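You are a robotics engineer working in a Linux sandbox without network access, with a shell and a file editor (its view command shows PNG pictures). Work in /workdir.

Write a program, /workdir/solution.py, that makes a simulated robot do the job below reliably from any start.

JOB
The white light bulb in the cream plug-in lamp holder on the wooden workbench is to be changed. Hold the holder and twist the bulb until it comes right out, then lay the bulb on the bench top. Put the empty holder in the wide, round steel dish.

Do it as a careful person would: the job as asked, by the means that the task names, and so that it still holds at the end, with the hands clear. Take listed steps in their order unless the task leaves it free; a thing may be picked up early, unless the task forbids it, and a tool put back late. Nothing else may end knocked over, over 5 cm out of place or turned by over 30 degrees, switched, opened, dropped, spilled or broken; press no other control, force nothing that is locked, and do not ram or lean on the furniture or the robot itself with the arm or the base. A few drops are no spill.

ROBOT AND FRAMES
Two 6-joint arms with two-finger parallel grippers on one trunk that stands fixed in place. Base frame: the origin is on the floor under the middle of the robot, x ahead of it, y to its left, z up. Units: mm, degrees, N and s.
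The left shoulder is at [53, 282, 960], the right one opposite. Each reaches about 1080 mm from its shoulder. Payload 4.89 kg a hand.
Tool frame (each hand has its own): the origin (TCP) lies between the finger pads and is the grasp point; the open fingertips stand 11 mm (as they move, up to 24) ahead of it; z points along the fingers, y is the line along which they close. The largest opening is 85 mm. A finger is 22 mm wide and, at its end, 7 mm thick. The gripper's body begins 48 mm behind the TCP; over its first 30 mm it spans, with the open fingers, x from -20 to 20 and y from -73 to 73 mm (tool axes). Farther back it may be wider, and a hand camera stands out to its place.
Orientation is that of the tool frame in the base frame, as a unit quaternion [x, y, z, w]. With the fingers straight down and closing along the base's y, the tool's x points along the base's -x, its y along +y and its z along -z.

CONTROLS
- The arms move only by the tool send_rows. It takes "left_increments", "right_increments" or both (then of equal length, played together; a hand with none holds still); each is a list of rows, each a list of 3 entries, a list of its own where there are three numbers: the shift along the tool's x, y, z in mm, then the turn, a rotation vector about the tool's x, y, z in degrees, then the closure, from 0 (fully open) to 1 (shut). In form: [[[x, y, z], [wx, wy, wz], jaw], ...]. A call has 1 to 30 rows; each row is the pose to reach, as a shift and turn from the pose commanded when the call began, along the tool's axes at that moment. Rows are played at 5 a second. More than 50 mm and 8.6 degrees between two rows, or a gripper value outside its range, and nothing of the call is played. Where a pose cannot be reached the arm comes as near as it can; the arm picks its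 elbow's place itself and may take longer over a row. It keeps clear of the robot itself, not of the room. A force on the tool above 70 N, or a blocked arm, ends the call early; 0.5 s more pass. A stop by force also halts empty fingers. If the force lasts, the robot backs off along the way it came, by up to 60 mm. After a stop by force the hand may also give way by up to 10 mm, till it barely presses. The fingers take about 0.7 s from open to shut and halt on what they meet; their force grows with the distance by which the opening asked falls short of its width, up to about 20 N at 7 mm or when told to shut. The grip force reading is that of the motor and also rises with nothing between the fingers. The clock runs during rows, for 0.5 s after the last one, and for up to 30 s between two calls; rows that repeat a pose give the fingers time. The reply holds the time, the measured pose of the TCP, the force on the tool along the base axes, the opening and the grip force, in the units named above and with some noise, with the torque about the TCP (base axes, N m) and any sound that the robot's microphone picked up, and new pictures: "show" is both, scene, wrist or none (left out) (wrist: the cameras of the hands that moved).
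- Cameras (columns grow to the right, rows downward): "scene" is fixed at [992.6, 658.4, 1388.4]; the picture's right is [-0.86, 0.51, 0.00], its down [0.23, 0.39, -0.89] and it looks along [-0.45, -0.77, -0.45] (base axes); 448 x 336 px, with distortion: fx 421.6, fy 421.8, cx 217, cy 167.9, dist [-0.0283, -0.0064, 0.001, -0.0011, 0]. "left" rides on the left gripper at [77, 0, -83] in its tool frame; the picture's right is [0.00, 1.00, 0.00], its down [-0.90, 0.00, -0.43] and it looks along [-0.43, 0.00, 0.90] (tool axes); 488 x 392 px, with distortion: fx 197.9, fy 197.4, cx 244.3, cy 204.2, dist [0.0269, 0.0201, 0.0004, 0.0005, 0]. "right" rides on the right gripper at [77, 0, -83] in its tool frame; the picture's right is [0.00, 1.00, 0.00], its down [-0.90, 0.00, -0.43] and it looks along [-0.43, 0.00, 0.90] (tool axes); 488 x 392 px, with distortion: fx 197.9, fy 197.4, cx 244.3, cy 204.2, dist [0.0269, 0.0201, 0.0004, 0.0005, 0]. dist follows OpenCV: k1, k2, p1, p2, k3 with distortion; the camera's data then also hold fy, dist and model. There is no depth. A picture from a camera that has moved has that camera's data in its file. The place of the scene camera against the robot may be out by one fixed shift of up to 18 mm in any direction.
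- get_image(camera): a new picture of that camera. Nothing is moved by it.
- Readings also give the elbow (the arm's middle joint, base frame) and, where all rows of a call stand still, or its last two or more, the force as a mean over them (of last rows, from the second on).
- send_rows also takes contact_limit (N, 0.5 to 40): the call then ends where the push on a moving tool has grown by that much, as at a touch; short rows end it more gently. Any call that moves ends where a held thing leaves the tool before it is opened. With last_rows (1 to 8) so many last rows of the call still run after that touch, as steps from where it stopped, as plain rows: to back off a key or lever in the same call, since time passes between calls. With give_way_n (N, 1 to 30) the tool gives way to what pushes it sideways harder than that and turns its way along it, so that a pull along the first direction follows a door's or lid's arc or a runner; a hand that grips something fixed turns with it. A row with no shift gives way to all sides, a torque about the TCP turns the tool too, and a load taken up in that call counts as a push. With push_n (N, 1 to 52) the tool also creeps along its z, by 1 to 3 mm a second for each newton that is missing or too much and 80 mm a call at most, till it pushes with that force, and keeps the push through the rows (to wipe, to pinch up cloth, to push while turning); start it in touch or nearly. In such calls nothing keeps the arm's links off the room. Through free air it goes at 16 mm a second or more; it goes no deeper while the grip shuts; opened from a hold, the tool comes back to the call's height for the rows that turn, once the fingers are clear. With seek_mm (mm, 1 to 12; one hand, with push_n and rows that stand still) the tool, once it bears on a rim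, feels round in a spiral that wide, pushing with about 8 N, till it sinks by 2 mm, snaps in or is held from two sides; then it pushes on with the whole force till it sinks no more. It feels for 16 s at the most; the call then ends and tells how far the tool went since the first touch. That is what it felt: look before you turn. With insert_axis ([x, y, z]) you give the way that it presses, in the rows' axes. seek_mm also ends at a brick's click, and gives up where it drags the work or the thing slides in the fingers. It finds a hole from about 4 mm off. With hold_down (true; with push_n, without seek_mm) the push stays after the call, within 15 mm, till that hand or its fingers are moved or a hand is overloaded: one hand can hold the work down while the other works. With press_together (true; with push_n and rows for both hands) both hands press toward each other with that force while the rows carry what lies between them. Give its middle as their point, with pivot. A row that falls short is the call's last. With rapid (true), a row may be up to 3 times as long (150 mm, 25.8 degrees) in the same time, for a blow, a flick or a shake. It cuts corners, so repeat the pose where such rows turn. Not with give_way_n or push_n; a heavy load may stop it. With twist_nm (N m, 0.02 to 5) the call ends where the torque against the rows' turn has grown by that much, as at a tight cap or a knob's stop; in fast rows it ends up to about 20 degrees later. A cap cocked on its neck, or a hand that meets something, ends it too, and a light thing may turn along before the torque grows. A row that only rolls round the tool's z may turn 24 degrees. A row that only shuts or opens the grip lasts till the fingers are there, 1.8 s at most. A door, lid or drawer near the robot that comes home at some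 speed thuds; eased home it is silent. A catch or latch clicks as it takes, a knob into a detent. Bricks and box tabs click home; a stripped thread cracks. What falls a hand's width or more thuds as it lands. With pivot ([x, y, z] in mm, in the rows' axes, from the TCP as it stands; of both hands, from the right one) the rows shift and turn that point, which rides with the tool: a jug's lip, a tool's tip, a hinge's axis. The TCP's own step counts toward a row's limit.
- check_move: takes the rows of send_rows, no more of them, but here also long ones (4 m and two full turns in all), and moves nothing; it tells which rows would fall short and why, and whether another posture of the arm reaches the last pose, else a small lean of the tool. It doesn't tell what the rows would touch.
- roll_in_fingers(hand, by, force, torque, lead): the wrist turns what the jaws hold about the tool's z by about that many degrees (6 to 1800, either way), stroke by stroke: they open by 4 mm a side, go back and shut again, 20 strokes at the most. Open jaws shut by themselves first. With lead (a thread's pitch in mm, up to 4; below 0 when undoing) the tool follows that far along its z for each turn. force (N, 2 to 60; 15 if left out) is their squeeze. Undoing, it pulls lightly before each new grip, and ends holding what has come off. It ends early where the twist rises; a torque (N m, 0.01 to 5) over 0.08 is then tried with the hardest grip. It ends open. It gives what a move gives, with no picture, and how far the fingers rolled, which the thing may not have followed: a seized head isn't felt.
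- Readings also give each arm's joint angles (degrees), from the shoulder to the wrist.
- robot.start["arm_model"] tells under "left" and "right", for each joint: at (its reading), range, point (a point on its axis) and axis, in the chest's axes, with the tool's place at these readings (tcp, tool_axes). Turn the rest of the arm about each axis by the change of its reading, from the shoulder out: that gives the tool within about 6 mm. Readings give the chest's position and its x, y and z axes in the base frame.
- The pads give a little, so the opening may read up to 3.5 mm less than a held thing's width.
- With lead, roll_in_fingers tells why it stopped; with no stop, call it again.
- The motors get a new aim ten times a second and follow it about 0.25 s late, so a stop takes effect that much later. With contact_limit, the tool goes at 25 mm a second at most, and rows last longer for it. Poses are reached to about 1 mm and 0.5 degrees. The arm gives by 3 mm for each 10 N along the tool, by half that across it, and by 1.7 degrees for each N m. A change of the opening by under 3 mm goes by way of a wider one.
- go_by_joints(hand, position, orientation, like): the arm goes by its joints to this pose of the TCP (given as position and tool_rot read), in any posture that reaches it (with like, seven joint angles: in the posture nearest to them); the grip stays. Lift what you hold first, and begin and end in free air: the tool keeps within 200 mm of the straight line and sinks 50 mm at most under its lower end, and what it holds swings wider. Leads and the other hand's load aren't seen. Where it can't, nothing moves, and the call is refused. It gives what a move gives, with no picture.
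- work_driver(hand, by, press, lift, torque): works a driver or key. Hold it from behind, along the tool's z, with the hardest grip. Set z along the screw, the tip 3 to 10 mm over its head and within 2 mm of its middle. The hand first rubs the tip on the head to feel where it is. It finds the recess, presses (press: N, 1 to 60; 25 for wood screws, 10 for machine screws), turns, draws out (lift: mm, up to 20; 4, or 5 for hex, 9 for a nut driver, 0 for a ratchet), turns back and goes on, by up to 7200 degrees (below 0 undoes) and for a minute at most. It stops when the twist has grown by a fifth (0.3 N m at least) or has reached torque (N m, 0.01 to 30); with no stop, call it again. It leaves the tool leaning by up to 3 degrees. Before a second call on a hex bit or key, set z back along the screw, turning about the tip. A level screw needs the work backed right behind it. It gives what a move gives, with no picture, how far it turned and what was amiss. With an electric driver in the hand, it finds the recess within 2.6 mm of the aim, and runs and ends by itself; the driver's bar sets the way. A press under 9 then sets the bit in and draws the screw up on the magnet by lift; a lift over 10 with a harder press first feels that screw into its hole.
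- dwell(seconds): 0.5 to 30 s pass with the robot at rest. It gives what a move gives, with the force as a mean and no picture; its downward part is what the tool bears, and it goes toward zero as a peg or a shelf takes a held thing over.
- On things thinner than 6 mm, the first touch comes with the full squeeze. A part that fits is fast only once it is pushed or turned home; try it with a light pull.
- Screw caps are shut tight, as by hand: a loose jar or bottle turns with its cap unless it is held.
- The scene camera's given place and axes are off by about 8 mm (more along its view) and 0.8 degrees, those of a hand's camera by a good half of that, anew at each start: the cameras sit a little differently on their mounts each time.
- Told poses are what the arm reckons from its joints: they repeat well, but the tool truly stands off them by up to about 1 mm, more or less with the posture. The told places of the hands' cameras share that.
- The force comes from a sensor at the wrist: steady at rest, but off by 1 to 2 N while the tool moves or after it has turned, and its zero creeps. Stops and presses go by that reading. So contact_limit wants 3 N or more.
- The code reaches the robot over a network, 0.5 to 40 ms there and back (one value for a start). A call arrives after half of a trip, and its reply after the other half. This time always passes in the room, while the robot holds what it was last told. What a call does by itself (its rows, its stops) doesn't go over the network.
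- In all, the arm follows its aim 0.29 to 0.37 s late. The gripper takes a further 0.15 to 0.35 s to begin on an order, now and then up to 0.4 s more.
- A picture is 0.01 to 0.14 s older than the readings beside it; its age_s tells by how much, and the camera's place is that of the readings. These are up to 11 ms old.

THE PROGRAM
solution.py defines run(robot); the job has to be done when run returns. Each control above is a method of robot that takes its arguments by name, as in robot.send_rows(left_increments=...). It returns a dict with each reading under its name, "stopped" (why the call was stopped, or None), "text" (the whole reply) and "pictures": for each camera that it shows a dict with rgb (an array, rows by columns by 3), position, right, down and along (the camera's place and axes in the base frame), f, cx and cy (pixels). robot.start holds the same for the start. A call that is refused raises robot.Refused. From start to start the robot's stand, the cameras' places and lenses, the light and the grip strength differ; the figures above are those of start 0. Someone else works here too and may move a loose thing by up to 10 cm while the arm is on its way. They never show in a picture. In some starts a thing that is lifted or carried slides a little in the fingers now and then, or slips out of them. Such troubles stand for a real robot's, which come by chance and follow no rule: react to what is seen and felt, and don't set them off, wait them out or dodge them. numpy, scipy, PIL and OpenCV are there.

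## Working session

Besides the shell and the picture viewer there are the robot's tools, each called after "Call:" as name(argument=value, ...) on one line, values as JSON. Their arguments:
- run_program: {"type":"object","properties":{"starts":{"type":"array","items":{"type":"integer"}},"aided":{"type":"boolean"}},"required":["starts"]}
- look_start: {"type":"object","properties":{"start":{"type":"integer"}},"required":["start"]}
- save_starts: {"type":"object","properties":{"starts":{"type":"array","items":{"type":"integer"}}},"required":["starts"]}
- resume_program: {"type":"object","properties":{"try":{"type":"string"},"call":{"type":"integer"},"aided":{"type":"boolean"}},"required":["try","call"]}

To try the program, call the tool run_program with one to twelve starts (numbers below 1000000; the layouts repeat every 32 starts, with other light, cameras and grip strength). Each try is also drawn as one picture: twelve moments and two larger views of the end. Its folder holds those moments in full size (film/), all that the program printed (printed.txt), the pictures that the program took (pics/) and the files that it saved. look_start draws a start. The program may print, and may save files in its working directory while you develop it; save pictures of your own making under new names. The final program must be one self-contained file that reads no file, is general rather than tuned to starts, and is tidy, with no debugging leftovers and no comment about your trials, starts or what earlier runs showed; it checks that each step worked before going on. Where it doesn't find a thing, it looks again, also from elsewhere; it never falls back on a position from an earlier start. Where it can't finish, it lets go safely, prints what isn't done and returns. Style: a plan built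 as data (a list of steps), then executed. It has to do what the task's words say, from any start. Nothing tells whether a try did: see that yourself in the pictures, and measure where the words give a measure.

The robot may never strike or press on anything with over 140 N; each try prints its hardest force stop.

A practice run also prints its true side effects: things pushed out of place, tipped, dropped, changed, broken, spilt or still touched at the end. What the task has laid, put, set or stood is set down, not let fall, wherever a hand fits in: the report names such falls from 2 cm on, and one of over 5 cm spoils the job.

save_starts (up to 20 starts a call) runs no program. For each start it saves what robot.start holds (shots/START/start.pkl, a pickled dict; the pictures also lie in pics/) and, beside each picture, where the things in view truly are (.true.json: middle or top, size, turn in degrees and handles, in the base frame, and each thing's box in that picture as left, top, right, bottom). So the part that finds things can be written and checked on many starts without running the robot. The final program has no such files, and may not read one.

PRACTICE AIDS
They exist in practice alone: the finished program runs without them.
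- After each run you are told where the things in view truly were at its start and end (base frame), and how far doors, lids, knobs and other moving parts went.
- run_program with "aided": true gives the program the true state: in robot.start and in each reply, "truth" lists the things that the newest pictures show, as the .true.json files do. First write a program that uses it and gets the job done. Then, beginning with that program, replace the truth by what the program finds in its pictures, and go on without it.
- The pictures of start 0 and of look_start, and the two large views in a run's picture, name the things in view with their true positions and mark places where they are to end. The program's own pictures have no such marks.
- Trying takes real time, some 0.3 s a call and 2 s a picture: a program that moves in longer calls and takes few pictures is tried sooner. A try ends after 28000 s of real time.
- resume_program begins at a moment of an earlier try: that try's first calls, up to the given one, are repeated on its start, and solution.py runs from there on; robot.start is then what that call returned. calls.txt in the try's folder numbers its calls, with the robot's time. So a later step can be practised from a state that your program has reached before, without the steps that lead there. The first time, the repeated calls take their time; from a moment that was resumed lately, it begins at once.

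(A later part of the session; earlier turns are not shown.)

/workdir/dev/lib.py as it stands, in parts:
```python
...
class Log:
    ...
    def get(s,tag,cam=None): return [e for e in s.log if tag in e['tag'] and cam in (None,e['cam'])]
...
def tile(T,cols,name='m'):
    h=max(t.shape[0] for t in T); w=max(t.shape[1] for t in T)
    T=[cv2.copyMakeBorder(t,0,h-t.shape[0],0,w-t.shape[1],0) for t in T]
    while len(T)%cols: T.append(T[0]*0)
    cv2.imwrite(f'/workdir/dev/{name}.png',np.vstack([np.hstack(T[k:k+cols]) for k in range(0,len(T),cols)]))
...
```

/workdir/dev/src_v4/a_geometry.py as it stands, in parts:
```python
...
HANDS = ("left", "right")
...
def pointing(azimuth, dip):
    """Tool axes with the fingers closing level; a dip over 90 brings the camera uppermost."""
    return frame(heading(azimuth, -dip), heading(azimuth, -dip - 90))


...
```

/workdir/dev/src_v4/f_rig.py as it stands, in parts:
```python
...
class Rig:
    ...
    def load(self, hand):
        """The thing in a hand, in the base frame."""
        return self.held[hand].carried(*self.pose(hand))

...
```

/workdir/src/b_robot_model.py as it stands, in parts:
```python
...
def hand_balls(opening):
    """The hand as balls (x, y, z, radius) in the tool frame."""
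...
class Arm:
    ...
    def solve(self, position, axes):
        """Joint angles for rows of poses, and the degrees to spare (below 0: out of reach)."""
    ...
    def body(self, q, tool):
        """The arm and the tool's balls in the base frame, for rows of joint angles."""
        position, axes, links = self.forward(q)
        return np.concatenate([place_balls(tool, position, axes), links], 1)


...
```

```bash
cd /workdir; sed -n 301,640p src/g_job.py
```

```text
        self.held[hand] = seen.seen_from(*pose)
        return seen.shift_from(before)

    def dish_shows_holder(self):
        views = self.close_look(self.lying[DISH].origin)
        dish = refine(self.lying[DISH], views, 4.0, 2.0, resting_on(self.bench.height))
        return dish.match > self.FITS_LYING and any(
            holder.match > self.FITS_LYING and lies_in(holder, dish)
            for holder in search(HOLDER, views, self.bench, dish.origin, 45.0))

    def bulb_shows_in_holder(self, keeper):
        lamp = self.load(keeper)
        bulb = refine(Thing(BULB, lamp.at(3), lamp.axis), [self.look(keeper, at_load_of=keeper)], 4.0, 3.0,
                      lambda rows: 0.002 * norm(flat(rows.origin - lamp.origin, lamp.axis)) ** 2)
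        return bulb.match > self.FITS_AS_PART

    # handling

    def make_way(self, hand):
        """Take a hand to its own side: high up if it is empty, else low and still over the bench."""
        if hand in self.held:
            pose = plan_waiting(self, hand)
        else:
            self.order_opening(hand, FULL_OPENING)
            pose = np.array([680.0, SIDE[hand] * 400.0, self.bench.height + 300]), pointing(0, 90)
        if pose:
            self.travel(hand, *pose)

    def close_on(self, hand, thing, grip, position, axes):
        """Go the last stretch to a grip and shut the fingers. On a miss, open and draw back."""
        opening = self.opening(hand)
        if self.feel(hand, position, axes) and norm(self.pose(hand)[0] - position) > 6:
            miss = "met something on its way to"
        elif not -6 < self.set_fingers(hand, 0) - width_at(thing.shape, grip) < 9:
            miss = "did not get hold of"
            self.set_fingers(hand, opening)
        else:
            self.misses = 0
            return
        self.misses += 1
        self.back_off(hand, 40)
        raise Trouble(f"the {hand} hand {miss} the {thing.shape.name}")

    def correct_aim(self, hand, thing, grip, position, axes):
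        """Measure a thing again on the way to it. Gives it anew, with the grasp pose moved to match."""
        seen = self.still_there(thing, hand)
        if seen.shift_from(thing) > 12:
            raise Trouble(f"the {thing.shape.name} has shifted")
        if thing.shape is not BULB:
            axes = frame(axes[:, 2], seen.axis * np.sign(seen.axis @ axes[:, 0]))
        return seen, position + seen.at(grip) - thing.at(grip), axes

    def pick_up(self, thing, hands):
        """Pick a thing up with the first of these hands that reaches it. Tells whether one did."""
        shape = thing.shape
        for (grip, spare), hand in product(np.roll(shape.grips, -self.misses, 0), hands):
            opening = width_at(shape, grip) + spare
            if OTHER[hand] not in self.held:
                self.make_way(OTHER[hand])
            grasp = plan_grasp(self, hand, thing, grip, opening)
            if grasp:
                break
        else:
            return False
        self.order_opening(hand, opening)
        position, axes = grasp
        self.travel(hand, position - axes[:, 2] * 110, axes)
        thing, position, axes = self.correct_aim(hand, thing, grip, position, axes)
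        if self.feel(hand, position - axes[:, 2] * 45, axes):
            raise Trouble(f"the {hand} hand met something over the {shape.name}")
        thing, position, axes = self.correct_aim(hand, thing, grip, position, axes)
        self.close_on(hand, thing, grip, position, axes)
        self.take_hold(hand, thing)
        position, axes = self.pose(hand)
        self.follow(hand, *self.leg(hand, (position, axes), (position + UP * 36, axes), 9.0))
        self.measure_load(hand, [hand])
        return True

    def fetch(self, thing, hands):
        """Pick up a loose part, freeing the other hand for it if need be."""
        busy = list(self.held)
        if self.pick_up(thing, [hand for hand in hands if hand not in busy]):
            return
        for hand in busy:
            self.set_down(hand)
        if not self.pick_up(thing, busy):
            self.ruled_out.append(thing)
            raise Trouble(f"no hand reaches the {thing.shape.name}")

    def tip_down(self, hand, level):
        """A bulb lands on its cap. Go on down to this level in an arc round the cap, drawing it along a little."""
        here, axes = self.pose(hand)
        above = np.linspace(here[2] - level, -3, 14)
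        span = np.sqrt(np.maximum(GLOBE_TO_TIP ** 2 - (GLOBE_RADIUS + above) ** 2, 0))
        arc = col(1.2 * (span - span[0])) * unit(flat(self.load(hand).axis)) + col(above - above[0]) * UP
        self.follow(hand, here + arc, np.tile(axes, (len(arc), 1, 1)), contact_limit=8.0)

    def lower(self, hand, position):
        """Lower a held thing till it is borne. Tells how far above the expected pose that was."""
        thing = self.load(hand)
        way = UP - 0.4 * flat(thing.axis) if thing.shape is BULB else UP
        if not self.feel(hand, position + way * 30):
            self.feel(hand, position - way * 25, force=4.0, step=2.5)
        for _ in range(3):
            if thing.shape is BULB and self.pose(hand)[0][2] > position[2] + 4:
                self.tip_down(hand, position[2])
        return self.pose(hand)[0][2] - position[2]

    def release(self, hand):
        """Open the fingers round a thing that is borne, and lift them off it."""
        thing = self.let_go(hand)
        self.lying[thing.shape] = thing
        self.set_fingers(hand, self.opening(hand) + 18)
        position, axes = self.pose(hand)
        self.feel(hand, position + unit(UP - axes[:, 2]) * 55, force=8.0)

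    def sink(self, hand):
        """Go straight down till the hand, or what is in it, is borne."""
        self.feel(hand, np.array([*self.pose(hand)[0][:2], self.bench.height + 15]), force=4.0, step=3.0)

    def set_down(self, hand):
        """Set down whatever a hand holds: on bare wood if it finds some, else where it is."""
        for _ in range(3):
            pose = plan_set_down(self, hand)
            if pose:
                self.travel(hand, pose[0] + UP * 60, pose[1])
                if abs(self.lower(hand, pose[0])) < 12:
                    break
                self.bench.mark_taken(self.load(hand).middle())
        else:
            self.sink(hand)
        self.bulb_laid |= self.held[hand].shape is BULB
        self.release(hand)

    def take_anew(self, hand):
        """Set down a thing that sits badly in the fingers; the plan will pick it up again."""
        name = self.held[hand].shape.name
        if OTHER[hand] not in self.held:
            self.get_free(OTHER[hand])
        self.set_down(hand)
        raise Trouble(f"the {name} sat badly in the {hand} hand and has been set down")

    def bring(self, hand, plan, above=0.0):
        """Carry a thing to where a plan wants it, planning again as long as it slides on the way."""
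        for _ in range(4):
            pose = plan(self, hand) or self.take_anew(hand)
            self.travel(hand, pose[0] + UP * above, pose[1])
            if self.measure_load(hand, [hand]) < 9:
                break
        return pose

    def get_free(self, hand):
        """Take away a hand that should be empty, first setting down anything that it may still pinch."""
        if self.closure[hand] == 1 and self.opening(hand) > 8:
            if OTHER[hand] not in self.held or norm(self.pose(hand)[0] - self.pose(OTHER[hand])[0]) > 150:
                self.sink(hand)
            self.set_fingers(hand, self.opening(hand) + 22)
        position, axes = self.pose(hand)
        if position[2] < self.bench.height + 180 \
                and self.arms[hand].solve((position - axes[:, 2] * 50)[None], axes[None])[1] > 0:
            self.back_off(hand, 50)
        self.make_way(hand)

    def hand_over(self, giver):
        """Pass the holder to the other hand."""
        taker = OTHER[giver]
        self.make_way(taker)
        roll = self.bring(giver, plan_hand_over)[2]
        grip = free_end(self.held[giver])
        position, axes = taking(self.load(giver), grip, roll)
        self.order_opening(taker, width_at(HOLDER, grip) + 20)
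        self.travel(taker, position - axes[:, 2] * 70, axes)
        if self.measure_load(giver, HANDS) > 15:
            raise Trouble("the holder has slid while the other hand came")
        holder = self.load(giver)
        self.close_on(taker, holder, grip, *taking(holder, grip, roll))
        self.let_go(giver)
        self.take_hold(taker, holder)
        self.set_fingers(giver, self.opening(giver) + 22)
        self.back_off(giver, 60)
        self.make_way(giver)

    # the steps of the plan

    def take_lamp(self):
        """Find the lamp and lift it by its holder, with the hand on the holder's side if it reaches."""
        try:
            lamp = self.find(LAMP)
        except Lost:
            self.bulb_out = self.bulb_loosened      # a loosened lamp falls apart when it drops
            raise
        if not self.pick_up(lamp, sorted(HANDS, key=lambda hand: -SIDE[hand] * lamp.at(PLUG_AT)[1])):
            raise Trouble("neither hand reaches the lamp")

    def twist_bulb_out(self):
        """With one hand keeping the holder, roll the bulb off its thread and draw it clear."""
        keeper = self.hand_with(LAMP)
        turner = OTHER[keeper]
        self.make_way(turner)
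        self.bring(keeper, plan_twisting)
        position, axes = facing_globe(self.load(keeper))
        self.travel(turner, position - axes[:, 2] * 60, axes)
        slid = self.measure_load(keeper, HANDS)
        lamp = self.load(keeper)
        position, axes = facing_globe(lamp)
        if slid > 15 or np.isinf(self.hindrance(turner, position[None], axes[None], ROLLING_HAND, 20.0,
                                                self.body(keeper, loaded=False)[None], apart=0.0)):
            raise Trouble("the lamp has slid while the other hand came")
        self.close_on(turner, lamp, GLOBE_AT, position, axes)
        self.bulb_loosened = True
        self.last_seen[BULB], self.last_seen[HOLDER] = lamp.at(GLOBE_AT), lamp.origin
        for _ in range(3):
            if "come off" in self.call("roll_in_fingers", hand=turner, by=-1080, force=20, lead=-THREAD_PITCH)["text"]:
                break
        if self.set_fingers(turner, 0) < GLOBE_RADIUS or self.back_off(turner, 28) \
                or self.opening(turner) < GLOBE_RADIUS:
            raise Trouble("the bulb did not come away with the hand")
        position, axes = self.pose(turner)
        self.take_hold(turner, Thing(BULB, position + axes[:, 2] * GLOBE_AT, -axes[:, 2]))
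        self.bulb_out, self.held[keeper].shape = True, HOLDER
        self.measure_load(keeper, HANDS)

    def lay_bulb(self):
        """Set the bulb down on bare wood; one that has dropped is first picked up again."""
        if not self.hand_with(BULB):
            self.fetch(self.find(BULB), HANDS)
        hand = self.hand_with(BULB)
        self.make_way(OTHER[hand])
        self.bring(hand, plan_set_down, above=60.0)
        self.set_down(hand)

    def check_bulb(self):
        """See that the bulb lies on its side on the bench top itself."""
        bulb = self.find(BULB)
        if bulb.middle()[2] > self.bench.height + GLOBE_RADIUS + 9 or slope_of(bulb.axis) < -10:
            self.bulb_laid = False
            raise Trouble("the bulb is not lying flat on the bench top")
        self.bench.mark_taken(bulb.middle())
        self.bulb_seen_lying = True

    def put_holder_in_dish(self):
        """Lay the holder on the floor of the dish, and see that it is there."""
        if DISH not in self.lying:
            self.find(DISH)
        if not self.hand_with(HOLDER):
            holder = self.find(HOLDER)
            self.holder_in_dish = lies_in(holder, self.lying[DISH])
            if self.holder_in_dish:
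                return
            self.fetch(holder, sorted(HANDS, key=lambda hand: -SIDE[hand] * self.lying[DISH].origin[1]))
        hand = self.hand_with(HOLDER)
        if plan_into_dish(self, hand) is None and SIDE[hand] * self.lying[DISH].origin[1] < 0:
            self.hand_over(hand)
            hand = OTHER[hand]
        for _ in range(3):
            pose, aimed_at = self.bring(hand, plan_into_dish, above=60.0), self.lying[DISH]
            if self.still_there(aimed_at, hand).shift_from(aimed_at) < 5:
                break
        if not -20 < self.lower(hand, pose[0]) < 15:
            self.feel(hand, pose[0] + UP * 60, force=10.0)
            del self.lying[DISH]
            raise Trouble("the holder did not come down on the floor of the dish")
        self.release(hand)
        self.holder_in_dish = self.dish_shows_holder()
        if not self.holder_in_dish:
            del self.lying[DISH]
            raise Trouble("the holder is not seen in the dish")

    def withdraw(self):
        """Set down anything that is still held and take both hands up and aside."""
        for hand in HANDS:
            if hand in self.held:
                self.set_down(hand)
            self.make_way(hand)
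        self.hands_clear = True

    def recover(self):
        """After trouble: let things settle, free the empty hands and make sure where the bulb is."""
        self.bulb_seen_lying = False
        self.call("dwell", seconds=2.0)
        for hand in HANDS:
            if hand not in self.held and self.bench:
                self.get_free(hand)
        keeper = self.hand_with(LAMP)
        if keeper and self.bulb_loosened and not self.bulb_shows_in_holder(keeper):
            self.bulb_out, self.held[keeper].shape = True, HOLDER


# ---------------------------------------------------------------- the plan

@dataclass(frozen=True)
class Step:
    goal: str
    act: Callable[[Job], None]
    done: Callable[[Job], bool]


PLAN = [
    Step("look over the bench", Job.survey, lambda job: job.bench is not None),
    Step("take the lamp by its holder", Job.take_lamp, lambda job: job.bulb_out or bool(job.hand_with(LAMP))),
    Step("twist the bulb right out", Job.twist_bulb_out, lambda job: job.bulb_out),
    Step("lay the bulb on the bench top", Job.lay_bulb, lambda job: job.bulb_laid),
    Step("see that the bulb lies there", Job.check_bulb, lambda job: job.bulb_seen_lying),
    Step("put the holder in the dish", Job.put_holder_in_dish, lambda job: job.holder_in_dish),
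    Step("take the hands clear", Job.withdraw, lambda job: job.hands_clear),
]
PATIENCE = 16


def attempt(goal, act, job):
    """Do one thing. Tells the weight of the trouble that ended it, or 0 if there was none."""
    try:
        act(job)
        return 0
    except Trouble as trouble:
        print(f"{goal}: {trouble}")
        return trouble.weight


def insist(goal, act, job):
    for _ in range(3):
        if not attempt(goal, act, job):
            return


def run(robot):
    """Always do the first step that is not done, so that a lost thing sends the job back to it."""
    job, patience = Job(robot), PATIENCE
    while patience > 0:
        step = next((step for step in PLAN if not step.done(job)), None)
        if step is None:
            print("Done: the bulb lies on the bench top and the empty holder is in the dish.")
            return
        trouble = attempt(step.goal, step.act, job)
        if trouble:
            patience -= trouble
            insist("recover", Job.recover, job)
    if job.bench:
        insist("let go safely", Job.withdraw, job)
    print("Not done: " + "; ".join(step.goal for step in PLAN if not step.done(job)) + ".")
```

```bash
cd /workdir; ls runs/025_start129/pics | head -100; cat dev/pm.py; cat dev/clean.py; cat dev/build.sh; ls runs/025_start129/film
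```

```text
000_left.json
000_left.png
000_right.json
000_right.png
000_scene.json
000_scene.png
002_left.json
002_left.png
005_left.json
005_left.png
007_right.json
007_right.png
010_right.json
010_right.png
013_left.json
013_left.png
015_left.json
015_left.png
020_left.json
020_left.png
022_left.json
022_left.png
027_left.json
027_left.png
036_left.json
036_left.png
038_left.json
038_left.png
041_left.json
041_left.png
043_left.json
043_left.png
048_right.json
048_right.png
050_right.json
050_right.png
055_left.json
055_left.png
057_left.json
057_left.png
062_right.json
062_right.png
064_right.json
064_right.png
067_right.json
067_right.png
069_right.json
069_right.png
072_right.json
072_right.png
074_right.json
074_right.png
078_left.json
078_left.png
080_left.json
080_left.png
084_right.json
084_right.png
086_right.json
086_right.png
091_left.json
091_left.png
093_left.json
093_left.png
096_left.json
096_left.png
098_left.json
098_left.png
102_right.json
102_right.png
104_right.json
104_right.png
106_right.json
106_right.png
109_right.json
109_right.png
112_left.json
112_left.png
115_left.json
115_left.png
118_right.json
118_right.png
121_right.json
121_right.png
123_right.json
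123_right.png
125_right.json
125_right.png
128_right.json
128_right.png
130_right.json
130_right.png
133_left.json
133_left.png
135_left.json
135_left.png
139_right.json
139_right.png
141_right.json
141_right.png
import sys,cv2,glob,numpy as np
# pm.py run cols scale prefix...
run=sys.argv[1]; cols=int(sys.argv[2]); sc=float(sys.argv[3]); T=[]
for p in sys.argv[4:]:
    for f in sorted(glob.glob(f'/workdir/runs/{run}/pics/{int(p):03d}_*.png')):
        im=cv2.resize(cv2.imread(f),(int(488*sc),int(392*sc)),interpolation=cv2.INTER_CUBIC); cv2.putText(im,f.split('/')[-1],(5,18),0,0.55,(0,255,255),1); T.append(im)
while len(T)%cols: T.append(T[0]*0)
cv2.imwrite('/workdir/dev/m.png',np.vstack([np.hstack(T[k:k+cols]) for k in range(0,len(T),cols)]))
# helpers for runs made with the clean build (pictures only)
exec(open('/workdir/dev/lib.py').read())
import json,os
L0=Log('019_start124')
def pic(run,n):
    f=glob.glob(f'/workdir/runs/{run}/pics/{n:03d}_*.png')[0]; d=json.load(open(f[:-4]+'.json')); d['rgb']=cv2.imread(f)[:,:,::-1].copy(); return d,f.split('_')[-1][:-4]
def campose(d): return np.array(d['position']),np.array([d['right'],d['down'],d['along']]).T
mount={}
for h in HANDS:
    e=L0.get('survey',h)[0]; P,R=L0.pose(e['state'],h); c,A=campose(e['pic']); mount[h]=(R.T@(c-P),R.T@A)
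run='018_start124'
shift={'left':np.array([-1.1,.2,1.]),'right':np.array([.6,1.6,-2.3])}
def tp(n):
    d,h=pic(run,n); c,A=campose(d); R=A@mount[h][1].T; R=frame(R[:,2],R[:,0]); return d,h,c-R@mount[h][0],R
def view(n,w):
    d,h,P,R=tp(n); q=L0.arms[h].solve(P[None],R[None])[0]; b=L0.arms[h].body(q,hand_balls(w))[0]
    return View(d,R@shift[h],b),P,R
class FakeRobot:
    class Refused(Exception): pass
def park(J,h,P,R,w=85.):
    q=J.arms[h].solve(P[None],R[None])[0][0]; a=np.zeros(7); a[Arm.JOINTS]=q
    J.readings.update({h+'_position':P,h+'_tool_rot':Rotation.from_matrix(R).as_quat(),h+'_joint angles':a,h+'_gripper_width':w})
#!/bin/bash
# build.sh [dev [extra]]
cd /workdir; cat src/*.py > solution.py
if [ "$1" = dev ]; then cat dev/hook.py >> solution.py; [ -n "$2" ] && cat "$2" >> solution.py; fi
python3 -c "import ast;ast.parse(open('solution.py').read())"; wc -l solution.py
00_0s.png
01_23s.png
02_52s.png
03_73s.png
04_94s.png
05_116s.png
06_151s.png
07_184s.png
08_235s.png
09_281s.png
10_359s.png
11_419s.png
```

```bash
cd /workdir; python3 dev/pm.py 025_start129 4 0.8 5 13 15 20 22 27 36 38 41 43 48 50 55 57 62 64
```

```text
(no output)
```

View /workdir/dev/m.png

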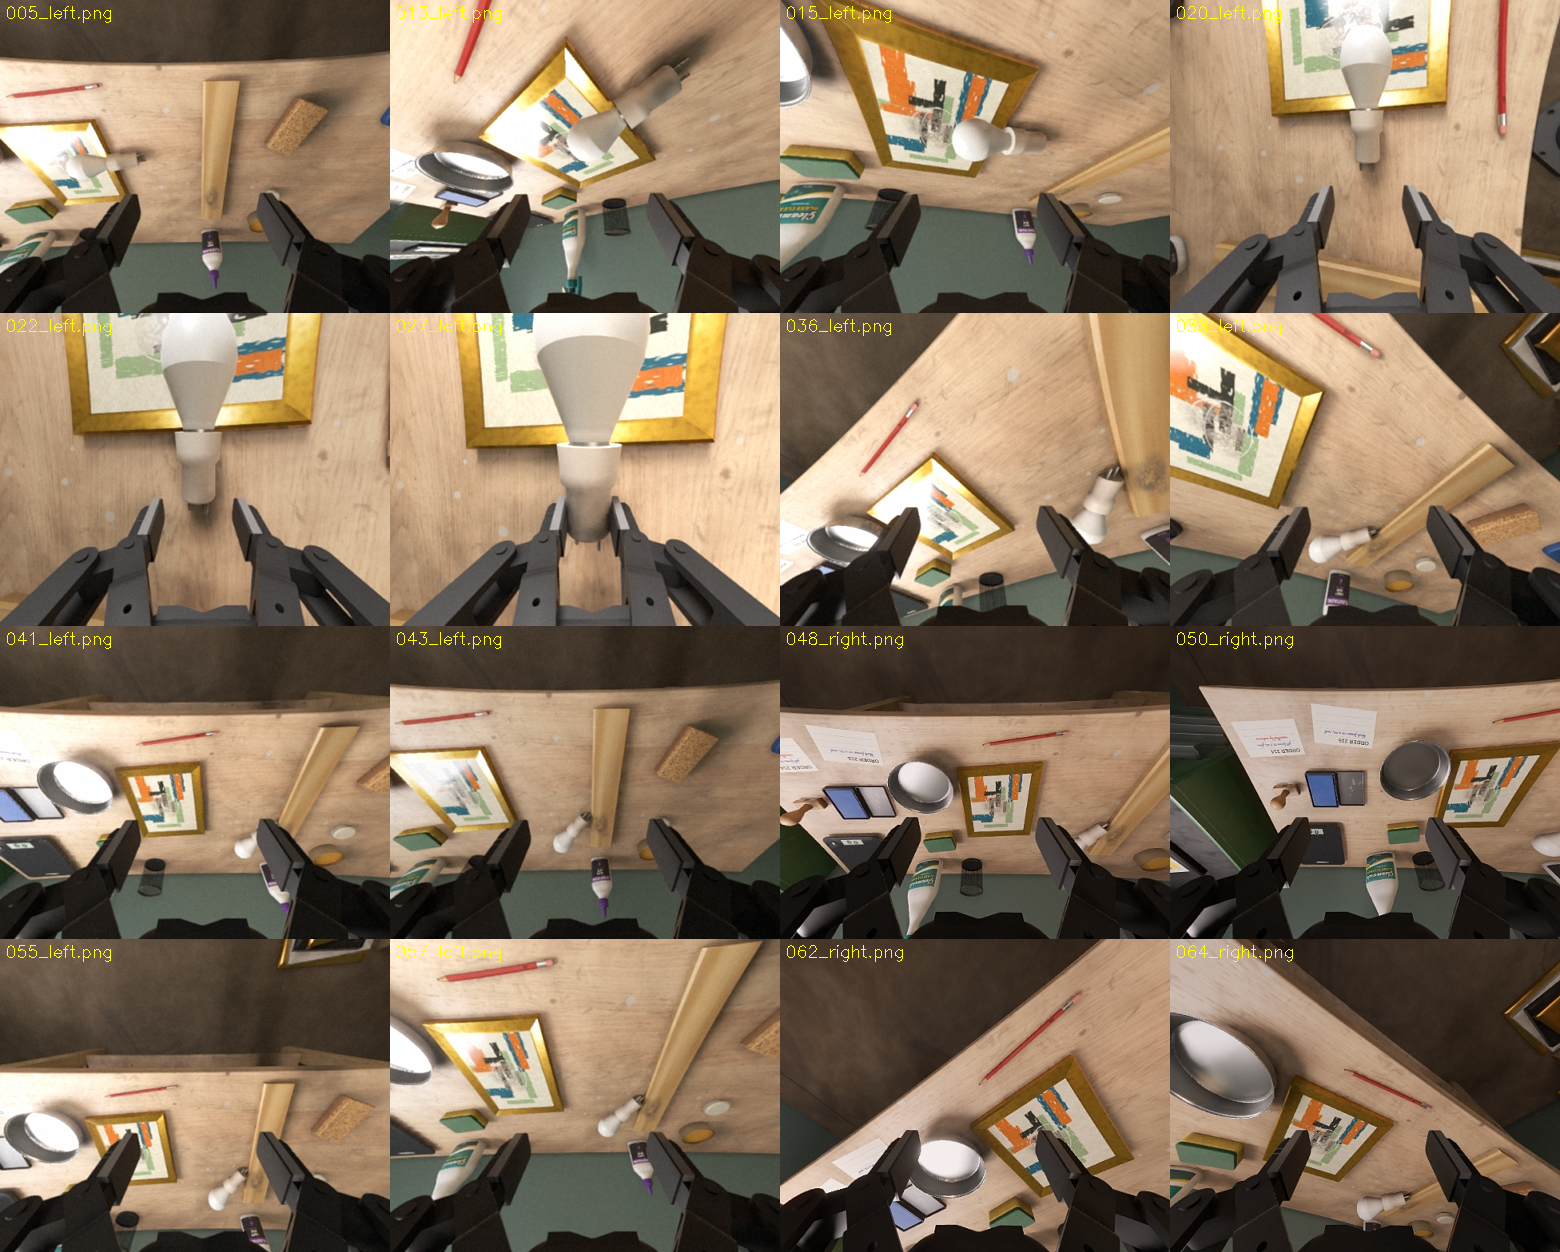

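```bash
cd /workdir; for s in 128 130 131 132 133 134 135 137 138 142 143; do echo "== $s"; cat runs/025_start$s/printed.txt; wc -l < runs/025_start$s/calls.txt; done; sed -n 15,75p runs/025_start130/calls.txt | tr '\n' ';'; echo; cat dev/t20.py; cat dev/lib.py
```

```text
== 128
Done: the bulb lies on the bench top and the empty holder is in the dish.
72
== 130
twist the bulb right out: the lamp is gone from the left hand
twist the bulb right out: the lamp is gone from the left hand
twist the bulb right out: the lamp is gone from the left hand
recover: the left hand was stopped: stopped in row 1 (left hand): the held thing left the tool; the commanded pose is now the measured one
Done: the bulb lies on the bench top and the empty holder is in the dish.
123
== 131
twist the bulb right out: the lamp is gone from the left hand
Done: the bulb lies on the bench top and the empty holder is in the dish.
84
== 132
Done: the bulb lies on the bench top and the empty holder is in the dish.
71
== 133
twist the bulb right out: the lamp is gone from the left hand
take the lamp by its holder: the lamp is gone from the left hand
Done: the bulb lies on the bench top and the empty holder is in the dish.
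102
== 134
Done: the bulb lies on the bench top and the empty holder is in the dish.
70
== 135
Done: the bulb lies on the bench top and the empty holder is in the dish.
69
== 137
put the holder in the dish: the holder is not seen in the dish
put the holder in the dish: the holder is not where it was seen
put the holder in the dish: the holder is not where it was seen
Done: the bulb lies on the bench top and the empty holder is in the dish.
205
== 138
twist the bulb right out: the lamp is gone from the left hand
Done: the bulb lies on the bench top and the empty holder is in the dish.
87
== 142
take the lamp by its holder: the lamp is gone from the left hand
take the lamp by its holder: the lamp is gone from the left hand
recover: the left hand was stopped: stopped in row 1 (left hand): the held thing left the tool; the commanded pose is now the measured one
twist the bulb right out: the lamp is gone from the left hand
Done: the bulb lies on the bench top and the empty holder is in the dish.
118
== 143
Done: the bulb lies on the bench top and the empty holder is in the dish.
71
15 37.3 s get_image;16 41.1 s send_rows;17 41.2 s get_image;18 44.4 s send_rows;19 46.2 s send_rows;20 47.9 s send_rows;21 47.9 s get_image;22 53.2 s send_rows;23 55.7 s dwell;24 58.6 s send_rows;25 62.5 s send_rows;26 65.6 s send_rows;27 65.6 s get_image;28 69.2 s send_rows;29 69.2 s get_image;30 74.9 s send_rows;31 74.9 s get_image;32 78.8 s send_rows;33 78.8 s get_image;34 82.0 s send_rows;35 83.8 s send_rows;36 85.5 s send_rows;37 85.5 s get_image;38 90.3 s send_rows;39 92.8 s dwell;40 95.7 s send_rows;41 99.5 s send_rows;42 102.9 s send_rows;43 102.9 s get_image;44 106.5 s send_rows;45 106.5 s get_image;46 112.1 s send_rows;47 112.1 s get_image;48 116.0 s send_rows;49 116.0 s get_image;50 119.2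 s send_rows;51 121.0 s send_rows;52 122.7 s send_rows;53 122.7 s get_image;54 127.1 s send_rows;55 129.7 s dwell;56 130.4 s send_rows;57 132.9 s dwell;58 135.8 s send_rows;59 139.6 s send_rows;60 142.6 s send_rows;61 142.6 s get_image;62 146.2 s send_rows;63 146.2 s get_image;64 151.8 s send_rows;65 151.9 s get_image;66 155.6 s send_rows;67 155.6 s get_image;68 158.8 s send_rows;69 160.7 s send_rows;70 162.3 s send_rows;71 162.3 s get_image;72 166.9 s send_rows;73 166.9 s get_image;74 173.7 s send_rows;75 174.8 s send_rows;
exec(open('/workdir/dev/clean.py').read())
exec(open('/workdir/runs/018_start124/solution.py').read().replace('def run(','def run_('))
calls=[l.split()[-1] for l in open(f'runs/{run}/calls.txt')]
nums=sorted(int(os.path.basename(f)[:3]) for f in glob.glob(f'runs/{run}/pics/*.png') if '000_' not in f)
class Stop(BaseException): pass
class R:
    class Refused(Exception): pass
    def __init__(s): s.start=L0.start; s.st={k:v for k,v in L0.start.items() if k.startswith(('left','right'))}; s.n=0; s.k=0
    def setp(s,h,P,Rm):
        q=L0.arms[h].solve(P[None],Rm[None])[0][0]; a=np.zeros(7); a[Arm.JOINTS]=q
        s.st.update({h+'_position':P,h+'_tool_rot':Rotation.from_matrix(Rm).as_quat(),h+'_joint angles':a})
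    def tick(s,c):
        s.n+=1
        if calls[s.n-1]!=c: print('MISMATCH',s.n,c,calls[s.n-1])
    def get_image(s,camera):
        s.tick('get_image'); d,h,P,Rm=tp(nums[s.k]); s.k+=1; print(s.n,'pic',nums[s.k-1],h,camera,P-np.array(s.st[h+'_position'])); s.setp(h,P,Rm)
        return dict(s.st,pictures={h:d},stopped=None,text='')
    def send_rows(s,contact_limit=None,**a):
        s.tick('send_rows'); h=list(a)[0].split('_')[0]; rows=a[h+'_increments']; P,Rm=L0.pose(s.st,h); stop=None
        sh,ro,c=rows[-1]
        if s.n in TOUCH: sh=np.array(sh)*TOUCH[s.n]; stop='as was asked'
        s.setp(h,P+Rm@np.array(sh),Rm@Rotation.from_rotvec(ro,degrees=True).as_matrix())
        s.st[h+'_gripper_width']=max(85*(1-c),{'left':32.5,'right':59.2}[h]) if c==1 else 85*(1-c)
        print(s.n,h,s.st[h+'_position'],len(rows),contact_limit)
        return dict(s.st,stopped=stop,text='')
    def roll_in_fingers(s,**a):
        s.tick('roll_in_fingers'); P,Rm=L0.pose(s.st,'right'); d,h,P2,R2=tp(44); s.setp('right',P2+R2[:,2]*28,R2); return dict(s.st,stopped=None,text='come off')
    def dwell(s,**a):
        s.tick('dwell')
        if s.n>85: raise Stop
        return dict(s.st,stopped=None,text='')
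TOUCH={43:.15,44:.1,45:.1,46:.1,51:.9,52:.05,77:.5,78:.1}
_pg=plan_grasp
def plan_grasp(rig,hand,thing,grip,opening):
    r=_pg(rig,hand,thing,grip,opening); print('GRASP',hand,thing.middle(),thing.axis,grip,opening,r is not None,{s.name:t.middle() for s,t in rig.lying.items()}); return r
_if=in_fingers
def in_fingers(b,*a):
    r=_if(b,*a); print('INHAND',r.shape.name,'%.2f'%r.match,'shift %.0f slope %.0f'%(r.shift_from(b),slope_of(r.axis))); return r
try: run_(R())
except Stop: pass
import glob,pickle,sys,time,numpy as np
np.set_printoptions(precision=1,suppress=True,linewidth=200)
for _f in sorted(glob.glob('/workdir/src/*.py')): exec(compile(open(_f).read(),_f,'exec'))
HN,BN,DN='plug-in lamp holder','light bulb','steel parts dish'
SH={s.name:s for s in (LAMP,HOLDER,BULB,DISH)}
class Log:
    def __init__(s,run):
        d=pickle.load(open(f'/workdir/runs/{run}/log.pkl','rb')); s.log=d['log']; s.start=d['start']; s.d=d
        s.arms={h:Arm(s.start['arm_model'][h],np.array(s.start['chest position'])) for h in HANDS}
        s.shift=s.log[-1].get('shift') or {h:np.zeros(3) for h in HANDS}
    def pose(s,st,h): return np.array(st[h+'_position'],float),Rotation.from_quat(st[h+'_tool_rot']).as_matrix()
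    def balls(s,st):
        out=[]
        for h in HANDS:
            q=np.array(st[h+'_joint angles'])[Arm.JOINTS][None]
            out+= [s.arms[h].forward(q)[2][0],place_balls(hand_balls(min(85,st[h+'_gripper_width'])),*s.pose(st,h))]
        return np.vstack(out)
    def view(s,e):
        return View(e['pic'],s.pose(e['state'],e['cam'])[1]@s.shift[e['cam']],s.balls(e['state']))
    def get(s,tag,cam=None): return [e for e in s.log if tag in e['tag'] and cam in (None,e['cam'])]
    def truth(s,e,n):
        t=[t for t in e['state'].get('truth',[]) if t['name']==n]; return np.array(t[0]['centre']) if t else None
    def shots(s,h):
        E=s.get('survey',h)[:2]
        return [(s.view(e),*s.pose(e['state'],h),e['state'][h+'_gripper_width']) for e in E]
    def calibrate(s):
        for h in HANDS: s.shift[h]=np.zeros(3); s.shift[h]=camera_shift(s.shots(h))
    def bench(s):
        return Bench([[s.view(e) for e in s.get('survey',h)[:2]] for h in HANDS])
def draw(view,things,sc=2,crop=None,mask=False):
    im=cv2.resize(view.picture['rgb'][:,:,::-1].copy(),None,fx=sc,fy=sc,interpolation=cv2.INTER_CUBIC)
    if mask: im[cv2.resize(view.depth,None,fx=sc,fy=sc,interpolation=0)<5000,2]=140
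    for t in things:
        p,_=outline(t.shape,t.origin[None],t.axis[None],view.position); seen=in_sight(t,p[0],view); u,v=view.project(p[0])
        for a,b in zip(u[seen],v[seen]): cv2.circle(im,(int((a+.5)*sc),int((b+.5)*sc)),max(1,int(sc/3)),(0,255,0),-1)
    if crop:
        t=things[0]; u,v=view.project(t.at(0 if t.shape is not HOLDER else -30.)[None]); r=int(crop*sc)
        im=cv2.copyMakeBorder(im,r,r,r,r,0); x,y=int(np.clip(u[0],0,487)*sc),int(np.clip(v[0],0,391)*sc); im=im[y:y+2*r,x:x+2*r].copy()
    return im
def tile(T,cols,name='m'):
    h=max(t.shape[0] for t in T); w=max(t.shape[1] for t in T)
    T=[cv2.copyMakeBorder(t,0,h-t.shape[0],0,w-t.shape[1],0) for t in T]
    while len(T)%cols: T.append(T[0]*0)
    cv2.imwrite(f'/workdir/dev/{name}.png',np.vstack([np.hstack(T[k:k+cols]) for k in range(0,len(T),cols)]))
def true_held(L,e,h):
    """true pose of the thing in hand h, base frame"""
    n,o,a=e['held'][h]; P,R=L.pose(e['state'],h); T={t['name']:t for t in e['state'].get('truth',[])}
    name=BN if n=='bulb' else HN
    if name not in T: return None
    c=np.array(T[name]['centre']); z=np.cos(np.radians(T[name]['tilt']))
    if n=='lamp' and BN in T:
        ax=unit(np.array(T[BN]['centre'])-c); ax=unit(flat(ax))*np.sqrt(1-z*z)+UP*z
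    else:
        th=np.radians(np.arange(-180,180,0.25)); A=np.stack([np.cos(th),0*th,np.sin(th)],1); W=A@R.T
        s0=35. if n=='bulb' else -40.
        loc=R.T@(c-P); off=norm(flat(loc[None],A)) if n!='bulb' else norm(loc+A*19.5)
        ax=W[np.argmin(100*abs(W[:,2]-z)+2*(1-A@a)+0.2*off)]
    return Thing(SH[n],c-ax*(35. if n=='bulb' else -40.),ax)
_vi=View.__init__
def _vi2(s,picture,*a): s.picture=picture; _vi(s,picture,*a)
View.__init__=_vi2
```

View /workdir/runs/025_start130/film.png

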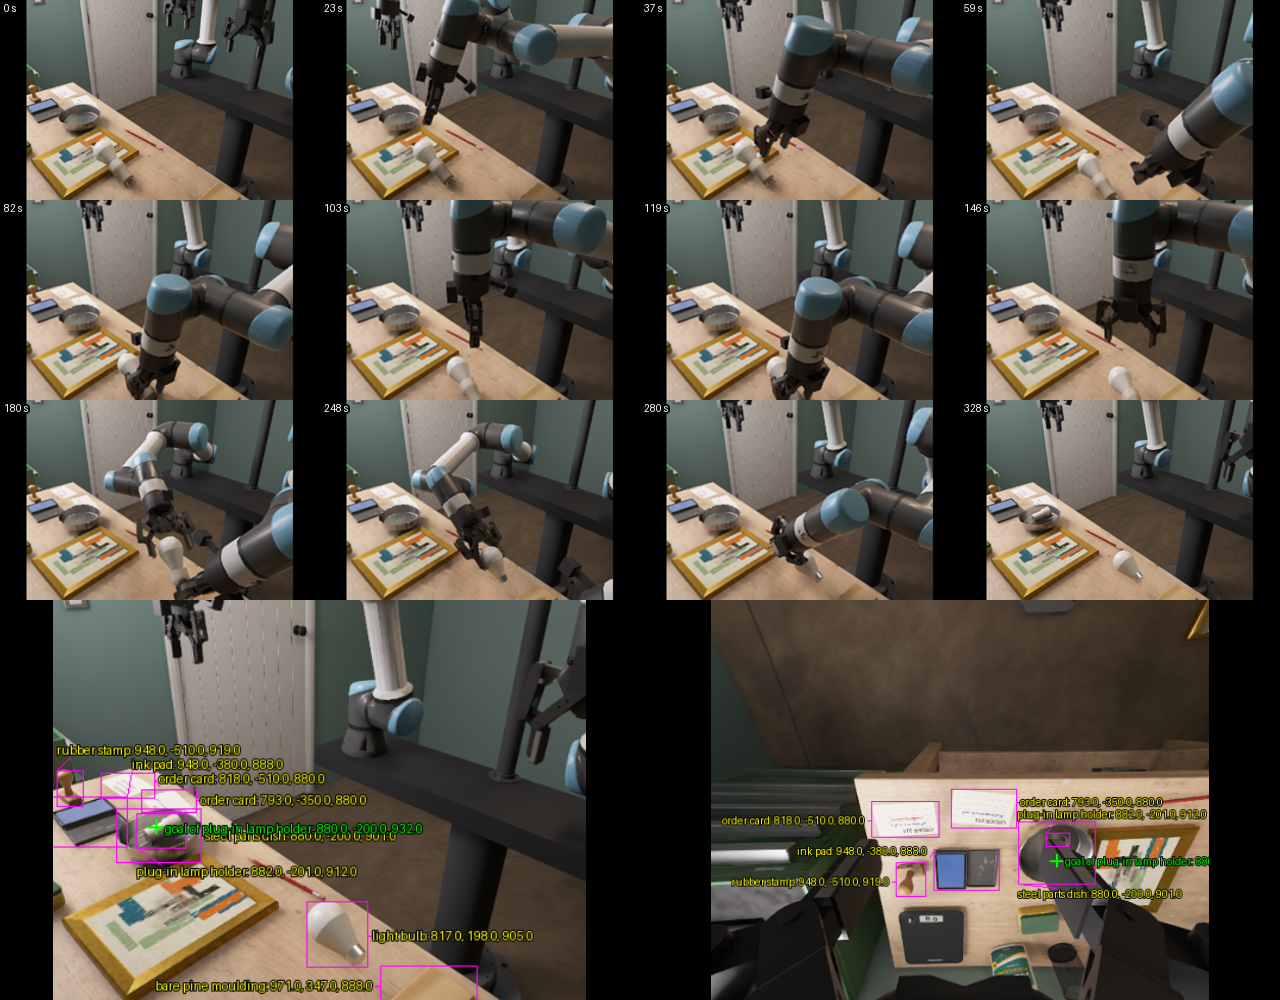

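```bash
cd /workdir; python3 - <<'E'
import json,glob
for s in (0,1,2):
    T={}
    for f in glob.glob(f'shots/{s}/pics/*.true.json')+glob.glob(f'shots/{s}/*.true.json'):
        d=json.load(open(f))
        for t in (d if isinstance(d,list) else d.get('things',d)):
            T[(t['name'],tuple(t.get('centre',t.get('top',[]))))]=t
    print('start',s)
    for k,t in sorted(T.items(),key=lambda kv:kv[0][1]): print('  ',t['name'],t.get('centre'),t.get('size'),t.get('top'))
E
```

```text
start 0
   pencil [723.0, 30.0, 884.0] [172.0, 8.0, 8.0] None
   order card [743.0, -350.0, 880.0] [127.0, 76.0, 0.0] None
   steel parts dish [830.0, -200.0, 901.0] [150.0, 146.0, 42.0] None
   plug-in lamp holder [873.0, 133.0, 901.0] [42.0, 42.0, 81.0] None
start 1
   pencil [823.0, 30.0, 884.0] [172.0, 8.0, 8.0] None
   steel parts dish [930.0, -200.0, 901.0] [150.0, 146.0, 42.0] None
   plug-in lamp holder [973.0, 133.0, 901.0] [42.0, 42.0, 81.0] None
start 2
   order card [793.0, -350.0, 880.0] [127.0, 76.0, 0.0] None
   steel parts dish [880.0, -200.0, 901.0] [150.0, 146.0, 42.0] None
   plug-in lamp holder [923.0, 133.0, 901.0] [42.0, 42.0, 81.0] None
```

```bash
cd /workdir; cat > dev/t30.py <<'E'
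exec(open('/workdir/dev/lib.py').read())
L=Log('019_start124'); T={}
for e in L.log:
    for t in e['state'].get('truth',[]): T.setdefault(t['name'],t)
for n,t in T.items(): print(n,t.get('centre'),t.get('size'))
for h in HANDS: print(h,L.arms[h].limits.tolist())
arm=L.arms['left']
for dip in (89,75,60,50,45,40,35,30,25,20):
  out=[]
  for az in (0,-30,-60):
    for flip in (0,1):
        x=np.arange(800,1250,2.); P=np.column_stack([x,0*x+290,0*x+900]); R=pointing(az+180*flip,180-dip if flip else dip)
        q,sp=arm.solve(P,np.tile(R,(len(x),1,1))); ok=sp>0
        if ok.any():
            i=np.flatnonzero(ok)[-1]; b=arm.body(q[i:i+1],hand_balls(54))[0]; n=len(hand_balls(54))
            out.append('%4d h%3.0f l%3.0f'%(x[i],(b[:n,2]-b[:n,3]).min()-880,(b[n:,2]-b[n:,3]).min()-880))
        else: out.append('     -        ')
  print(dip,' | '.join(out))
E
python3 dev/t30.py
```

```text
plug-in lamp holder [923.0, 133.0, 901.0] [42.0, 42.0, 81.0]
steel parts dish [880.0, -200.0, 901.0] [150.0, 146.0, 42.0]
light bulb [924.0, 60.0, 918.0] [60.0, 60.0, 99.0]
pencil [773.0, 30.0, 884.0] [172.0, 8.0, 8.0]
small glazed picture [958.0, -10.0, 887.0] [200.0, 250.0, 15.0]
bare pine moulding [963.0, 350.0, 888.0] [70.0, 420.0, 16.0]
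sanding block [848.0, 510.0, 895.0] [110.0, 62.0, 30.0]
foam wax pad [1068.0, 520.0, 889.0] None
order card [793.0, -350.0, 880.0] [127.0, 76.0, 0.0]
sponge [1108.0, -190.0, 896.0] None
ink pad [948.0, -380.0, 888.0] [110.0, 144.0, 16.0]
rubber stamp [948.0, -510.0, 919.0] [62.0, 32.0, 78.0]
parcel scale tare button [1102.0, -525.0, 899.0] None
pen pot [1268.0, -90.0, 929.0] [80.0, 80.0, 98.0]
glass cleaner trigger [1245.0, -216.0, 1105.0] None
glue bottle [1268.0, 350.0, 967.0] [66.0, 42.0, 175.0]
open wax tin [1188.0, 520.0, 895.0] [90.0, 90.0, 30.0]
vice jaw [733.0, 770.0, 950.0] None
glass cleaner [1258.0, -250.0, 1015.0] [111.0, 58.0, 270.0]
parcel scale [1188.0, -470.0, 889.0] [170.0, 220.0, 18.0]
left [[-170.0, 170.0], [-95.0, 112.0], [2.0, 164.0], [-66.0, 273.0], [-170.0, 170.0], [-175.0, 175.0]]
right [[-170.0, 170.0], [-95.0, 112.0], [2.0, 164.0], [-66.0, 273.0], [-170.0, 170.0], [-175.0, 175.0]]
89  954 h -1 l153 |      -         |  954 h -1 l152 |  954 h -1 l152 |  952 h -1 l154 |  952 h -1 l154
75 1016 h -2 l135 |      -         | 1012 h -2 l137 | 1012 h -2 l137 |  992 h -2 l138 |  992 h -2 l138
60 1072 h -2 l110 |      -         | 1066 h -2 l111 | 1066 h -2 l111 | 1028 h -2 l122 | 1028 h -2 l122
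50 1100 h -2 l 71 |      -         | 1092 h -2 l 79 | 1092 h -2 l 79 | 1048 h -2 l106 | 1048 h -2 l106
45 1112 h -1 l 50 |      -         | 1104 h -1 l 58 | 1104 h -1 l 58 | 1056 h -1 l 88 | 1056 h -1 l 88
40 1120 h-10 l 29 |      -         | 1112 h-10 l 36 | 1112 h -0 l 36 | 1062 h-10 l 68 | 1062 h -0 l 68
35 1126 h-21 l  7 |      -         | 1118 h-21 l 13 | 1116 h  0 l 14 | 1068 h-21 l 47 | 1068 h  0 l 47
30 1130 h-32 l-16 |      -         | 1120 h-32 l-10 | 1120 h  1 l-10 | 1070 h-32 l 23 | 1070 h  1 l 23
25 1130 h-43 l-38 |      -         | 1120 h-43 l-34 | 1120 h -5 l-34 | 1072 h-43 l -2 | 1072 h -5 l -2
20 1130 h-53 l-61 |      -         | 1116 h-53 l-58 | 1116 h-14 l-58 | 1068 h-53 l-30 | 1068 h-14 l-30
```

View /workdir/runs/025_start137/film.png

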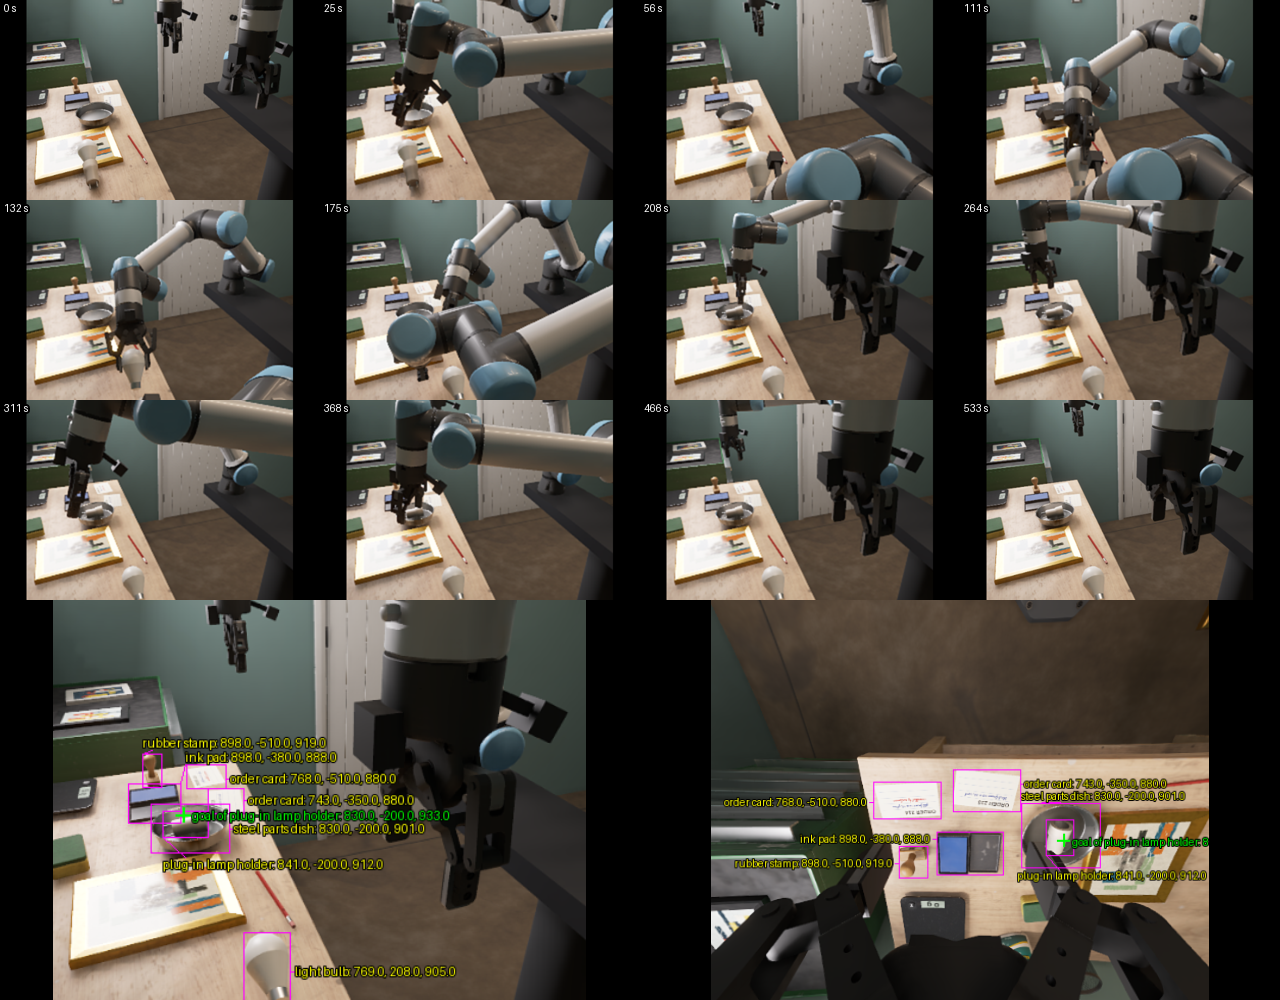

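```bash
cd /workdir; ls runs/025_start137/pics/*.png | xargs -n1 basename | tr '\n' ' '; echo; sed -n 55,205p runs/025_start137/calls.txt | grep -v send_rows | tr '\n' ';'
```

```text
000_left.png 000_right.png 000_scene.png 002_left.png 005_left.png 007_right.png 010_right.png 013_left.png 015_left.png 019_left.png 022_left.png 027_left.png 030_left.png 033_left.png 034_right.png 042_left.png 043_right.png 051_right.png 053_right.png 062_right.png 064_right.png 068_left.png 071_left.png 072_right.png 081_right.png 082_right.png 089_right.png 091_right.png 096_left.png 098_left.png 101_right.png 103_right.png 105_right.png 107_right.png 110_left.png 112_left.png 115_right.png 118_right.png 120_right.png 122_right.png 125_right.png 127_right.png 130_right.png 133_right.png 135_right.png 137_right.png 139_left.png 142_left.png 145_left.png 147_left.png 150_left.png 152_left.png 155_right.png 161_left.png 163_left.png 166_left.png 168_left.png 170_left.png 172_left.png 175_right.png 178_right.png 180_right.png 182_right.png 184_right.png 186_right.png 190_right.png 192_right.png 194_right.png 196_right.png 198_left.png 200_left.png 204_left.png 206_left.png 208_left.png 210_left.png 214_right.png 219_left.png 221_left.png 224_left.png 226_left.png 228_left.png 230_left.png 233_right.png 235_right.png 238_right.png 240_right.png 
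55 175.4 s get_image;62 196.5 s get_image;63 197.1 s get_image;69 210.4 s get_image;71 214.1 s get_image;72 218.9 s dwell;75 225.1 s get_image;77 228.8 s get_image;79 234.1 s get_image;81 237.8 s get_image;83 242.0 s get_image;85 245.7 s get_image;87 250.4 s get_image;89 253.1 s get_image;92 260.8 s get_image;94 264.5 s get_image;96 270.5 s get_image;98 274.3 s get_image;100 279.0 s get_image;102 281.8 s get_image;105 290.1 s get_image;107 293.9 s get_image;109 300.2 s get_image;111 303.9 s get_image;113 308.8 s get_image;115 311.0 s get_image;118 320.3 s get_image;120 324.1 s get_image;122 330.8 s get_image;124 334.1 s get_image;127 345.6 s get_image;128 348.5 s dwell;132 358.6 s get_image;134 362.3 s get_image;136 368.5 s get_image;138 372.3 s get_image;140 377.1 s get_image;142 379.9 s get_image;145 387.4 s get_image;147 391.1 s get_image;149 397.2 s get_image;151 400.9 s get_image;153 405.9 s get_image;155 408.7 s get_image;158 416.7 s get_image;160 420.5 s get_image;162 426.6 s get_image;164 430.4 s get_image;166 435.5 s get_image;168 437.7 s get_image;171 447.1 s get_image;173 450.8 s get_image;175 457.4 s get_image;177 460.8 s get_image;180 472.6 s get_image;181 475.4 s dwell;185 485.9 s get_image;187 489.6 s get_image;189 495.2 s get_image;191 498.3 s get_image;193 502.7 s get_image;195 505.4 s get_image;198 512.5 s get_image;200 516.3 s get_image;202 522.1 s get_image;204 525.9 s get_image;
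```

```bash
cd /workdir; python3 dev/pm.py 025_start137 4 0.8 81 82 89 91 101 103 105 107 150 152 155 208 210 214 238 240
```

```text
(no output)
```

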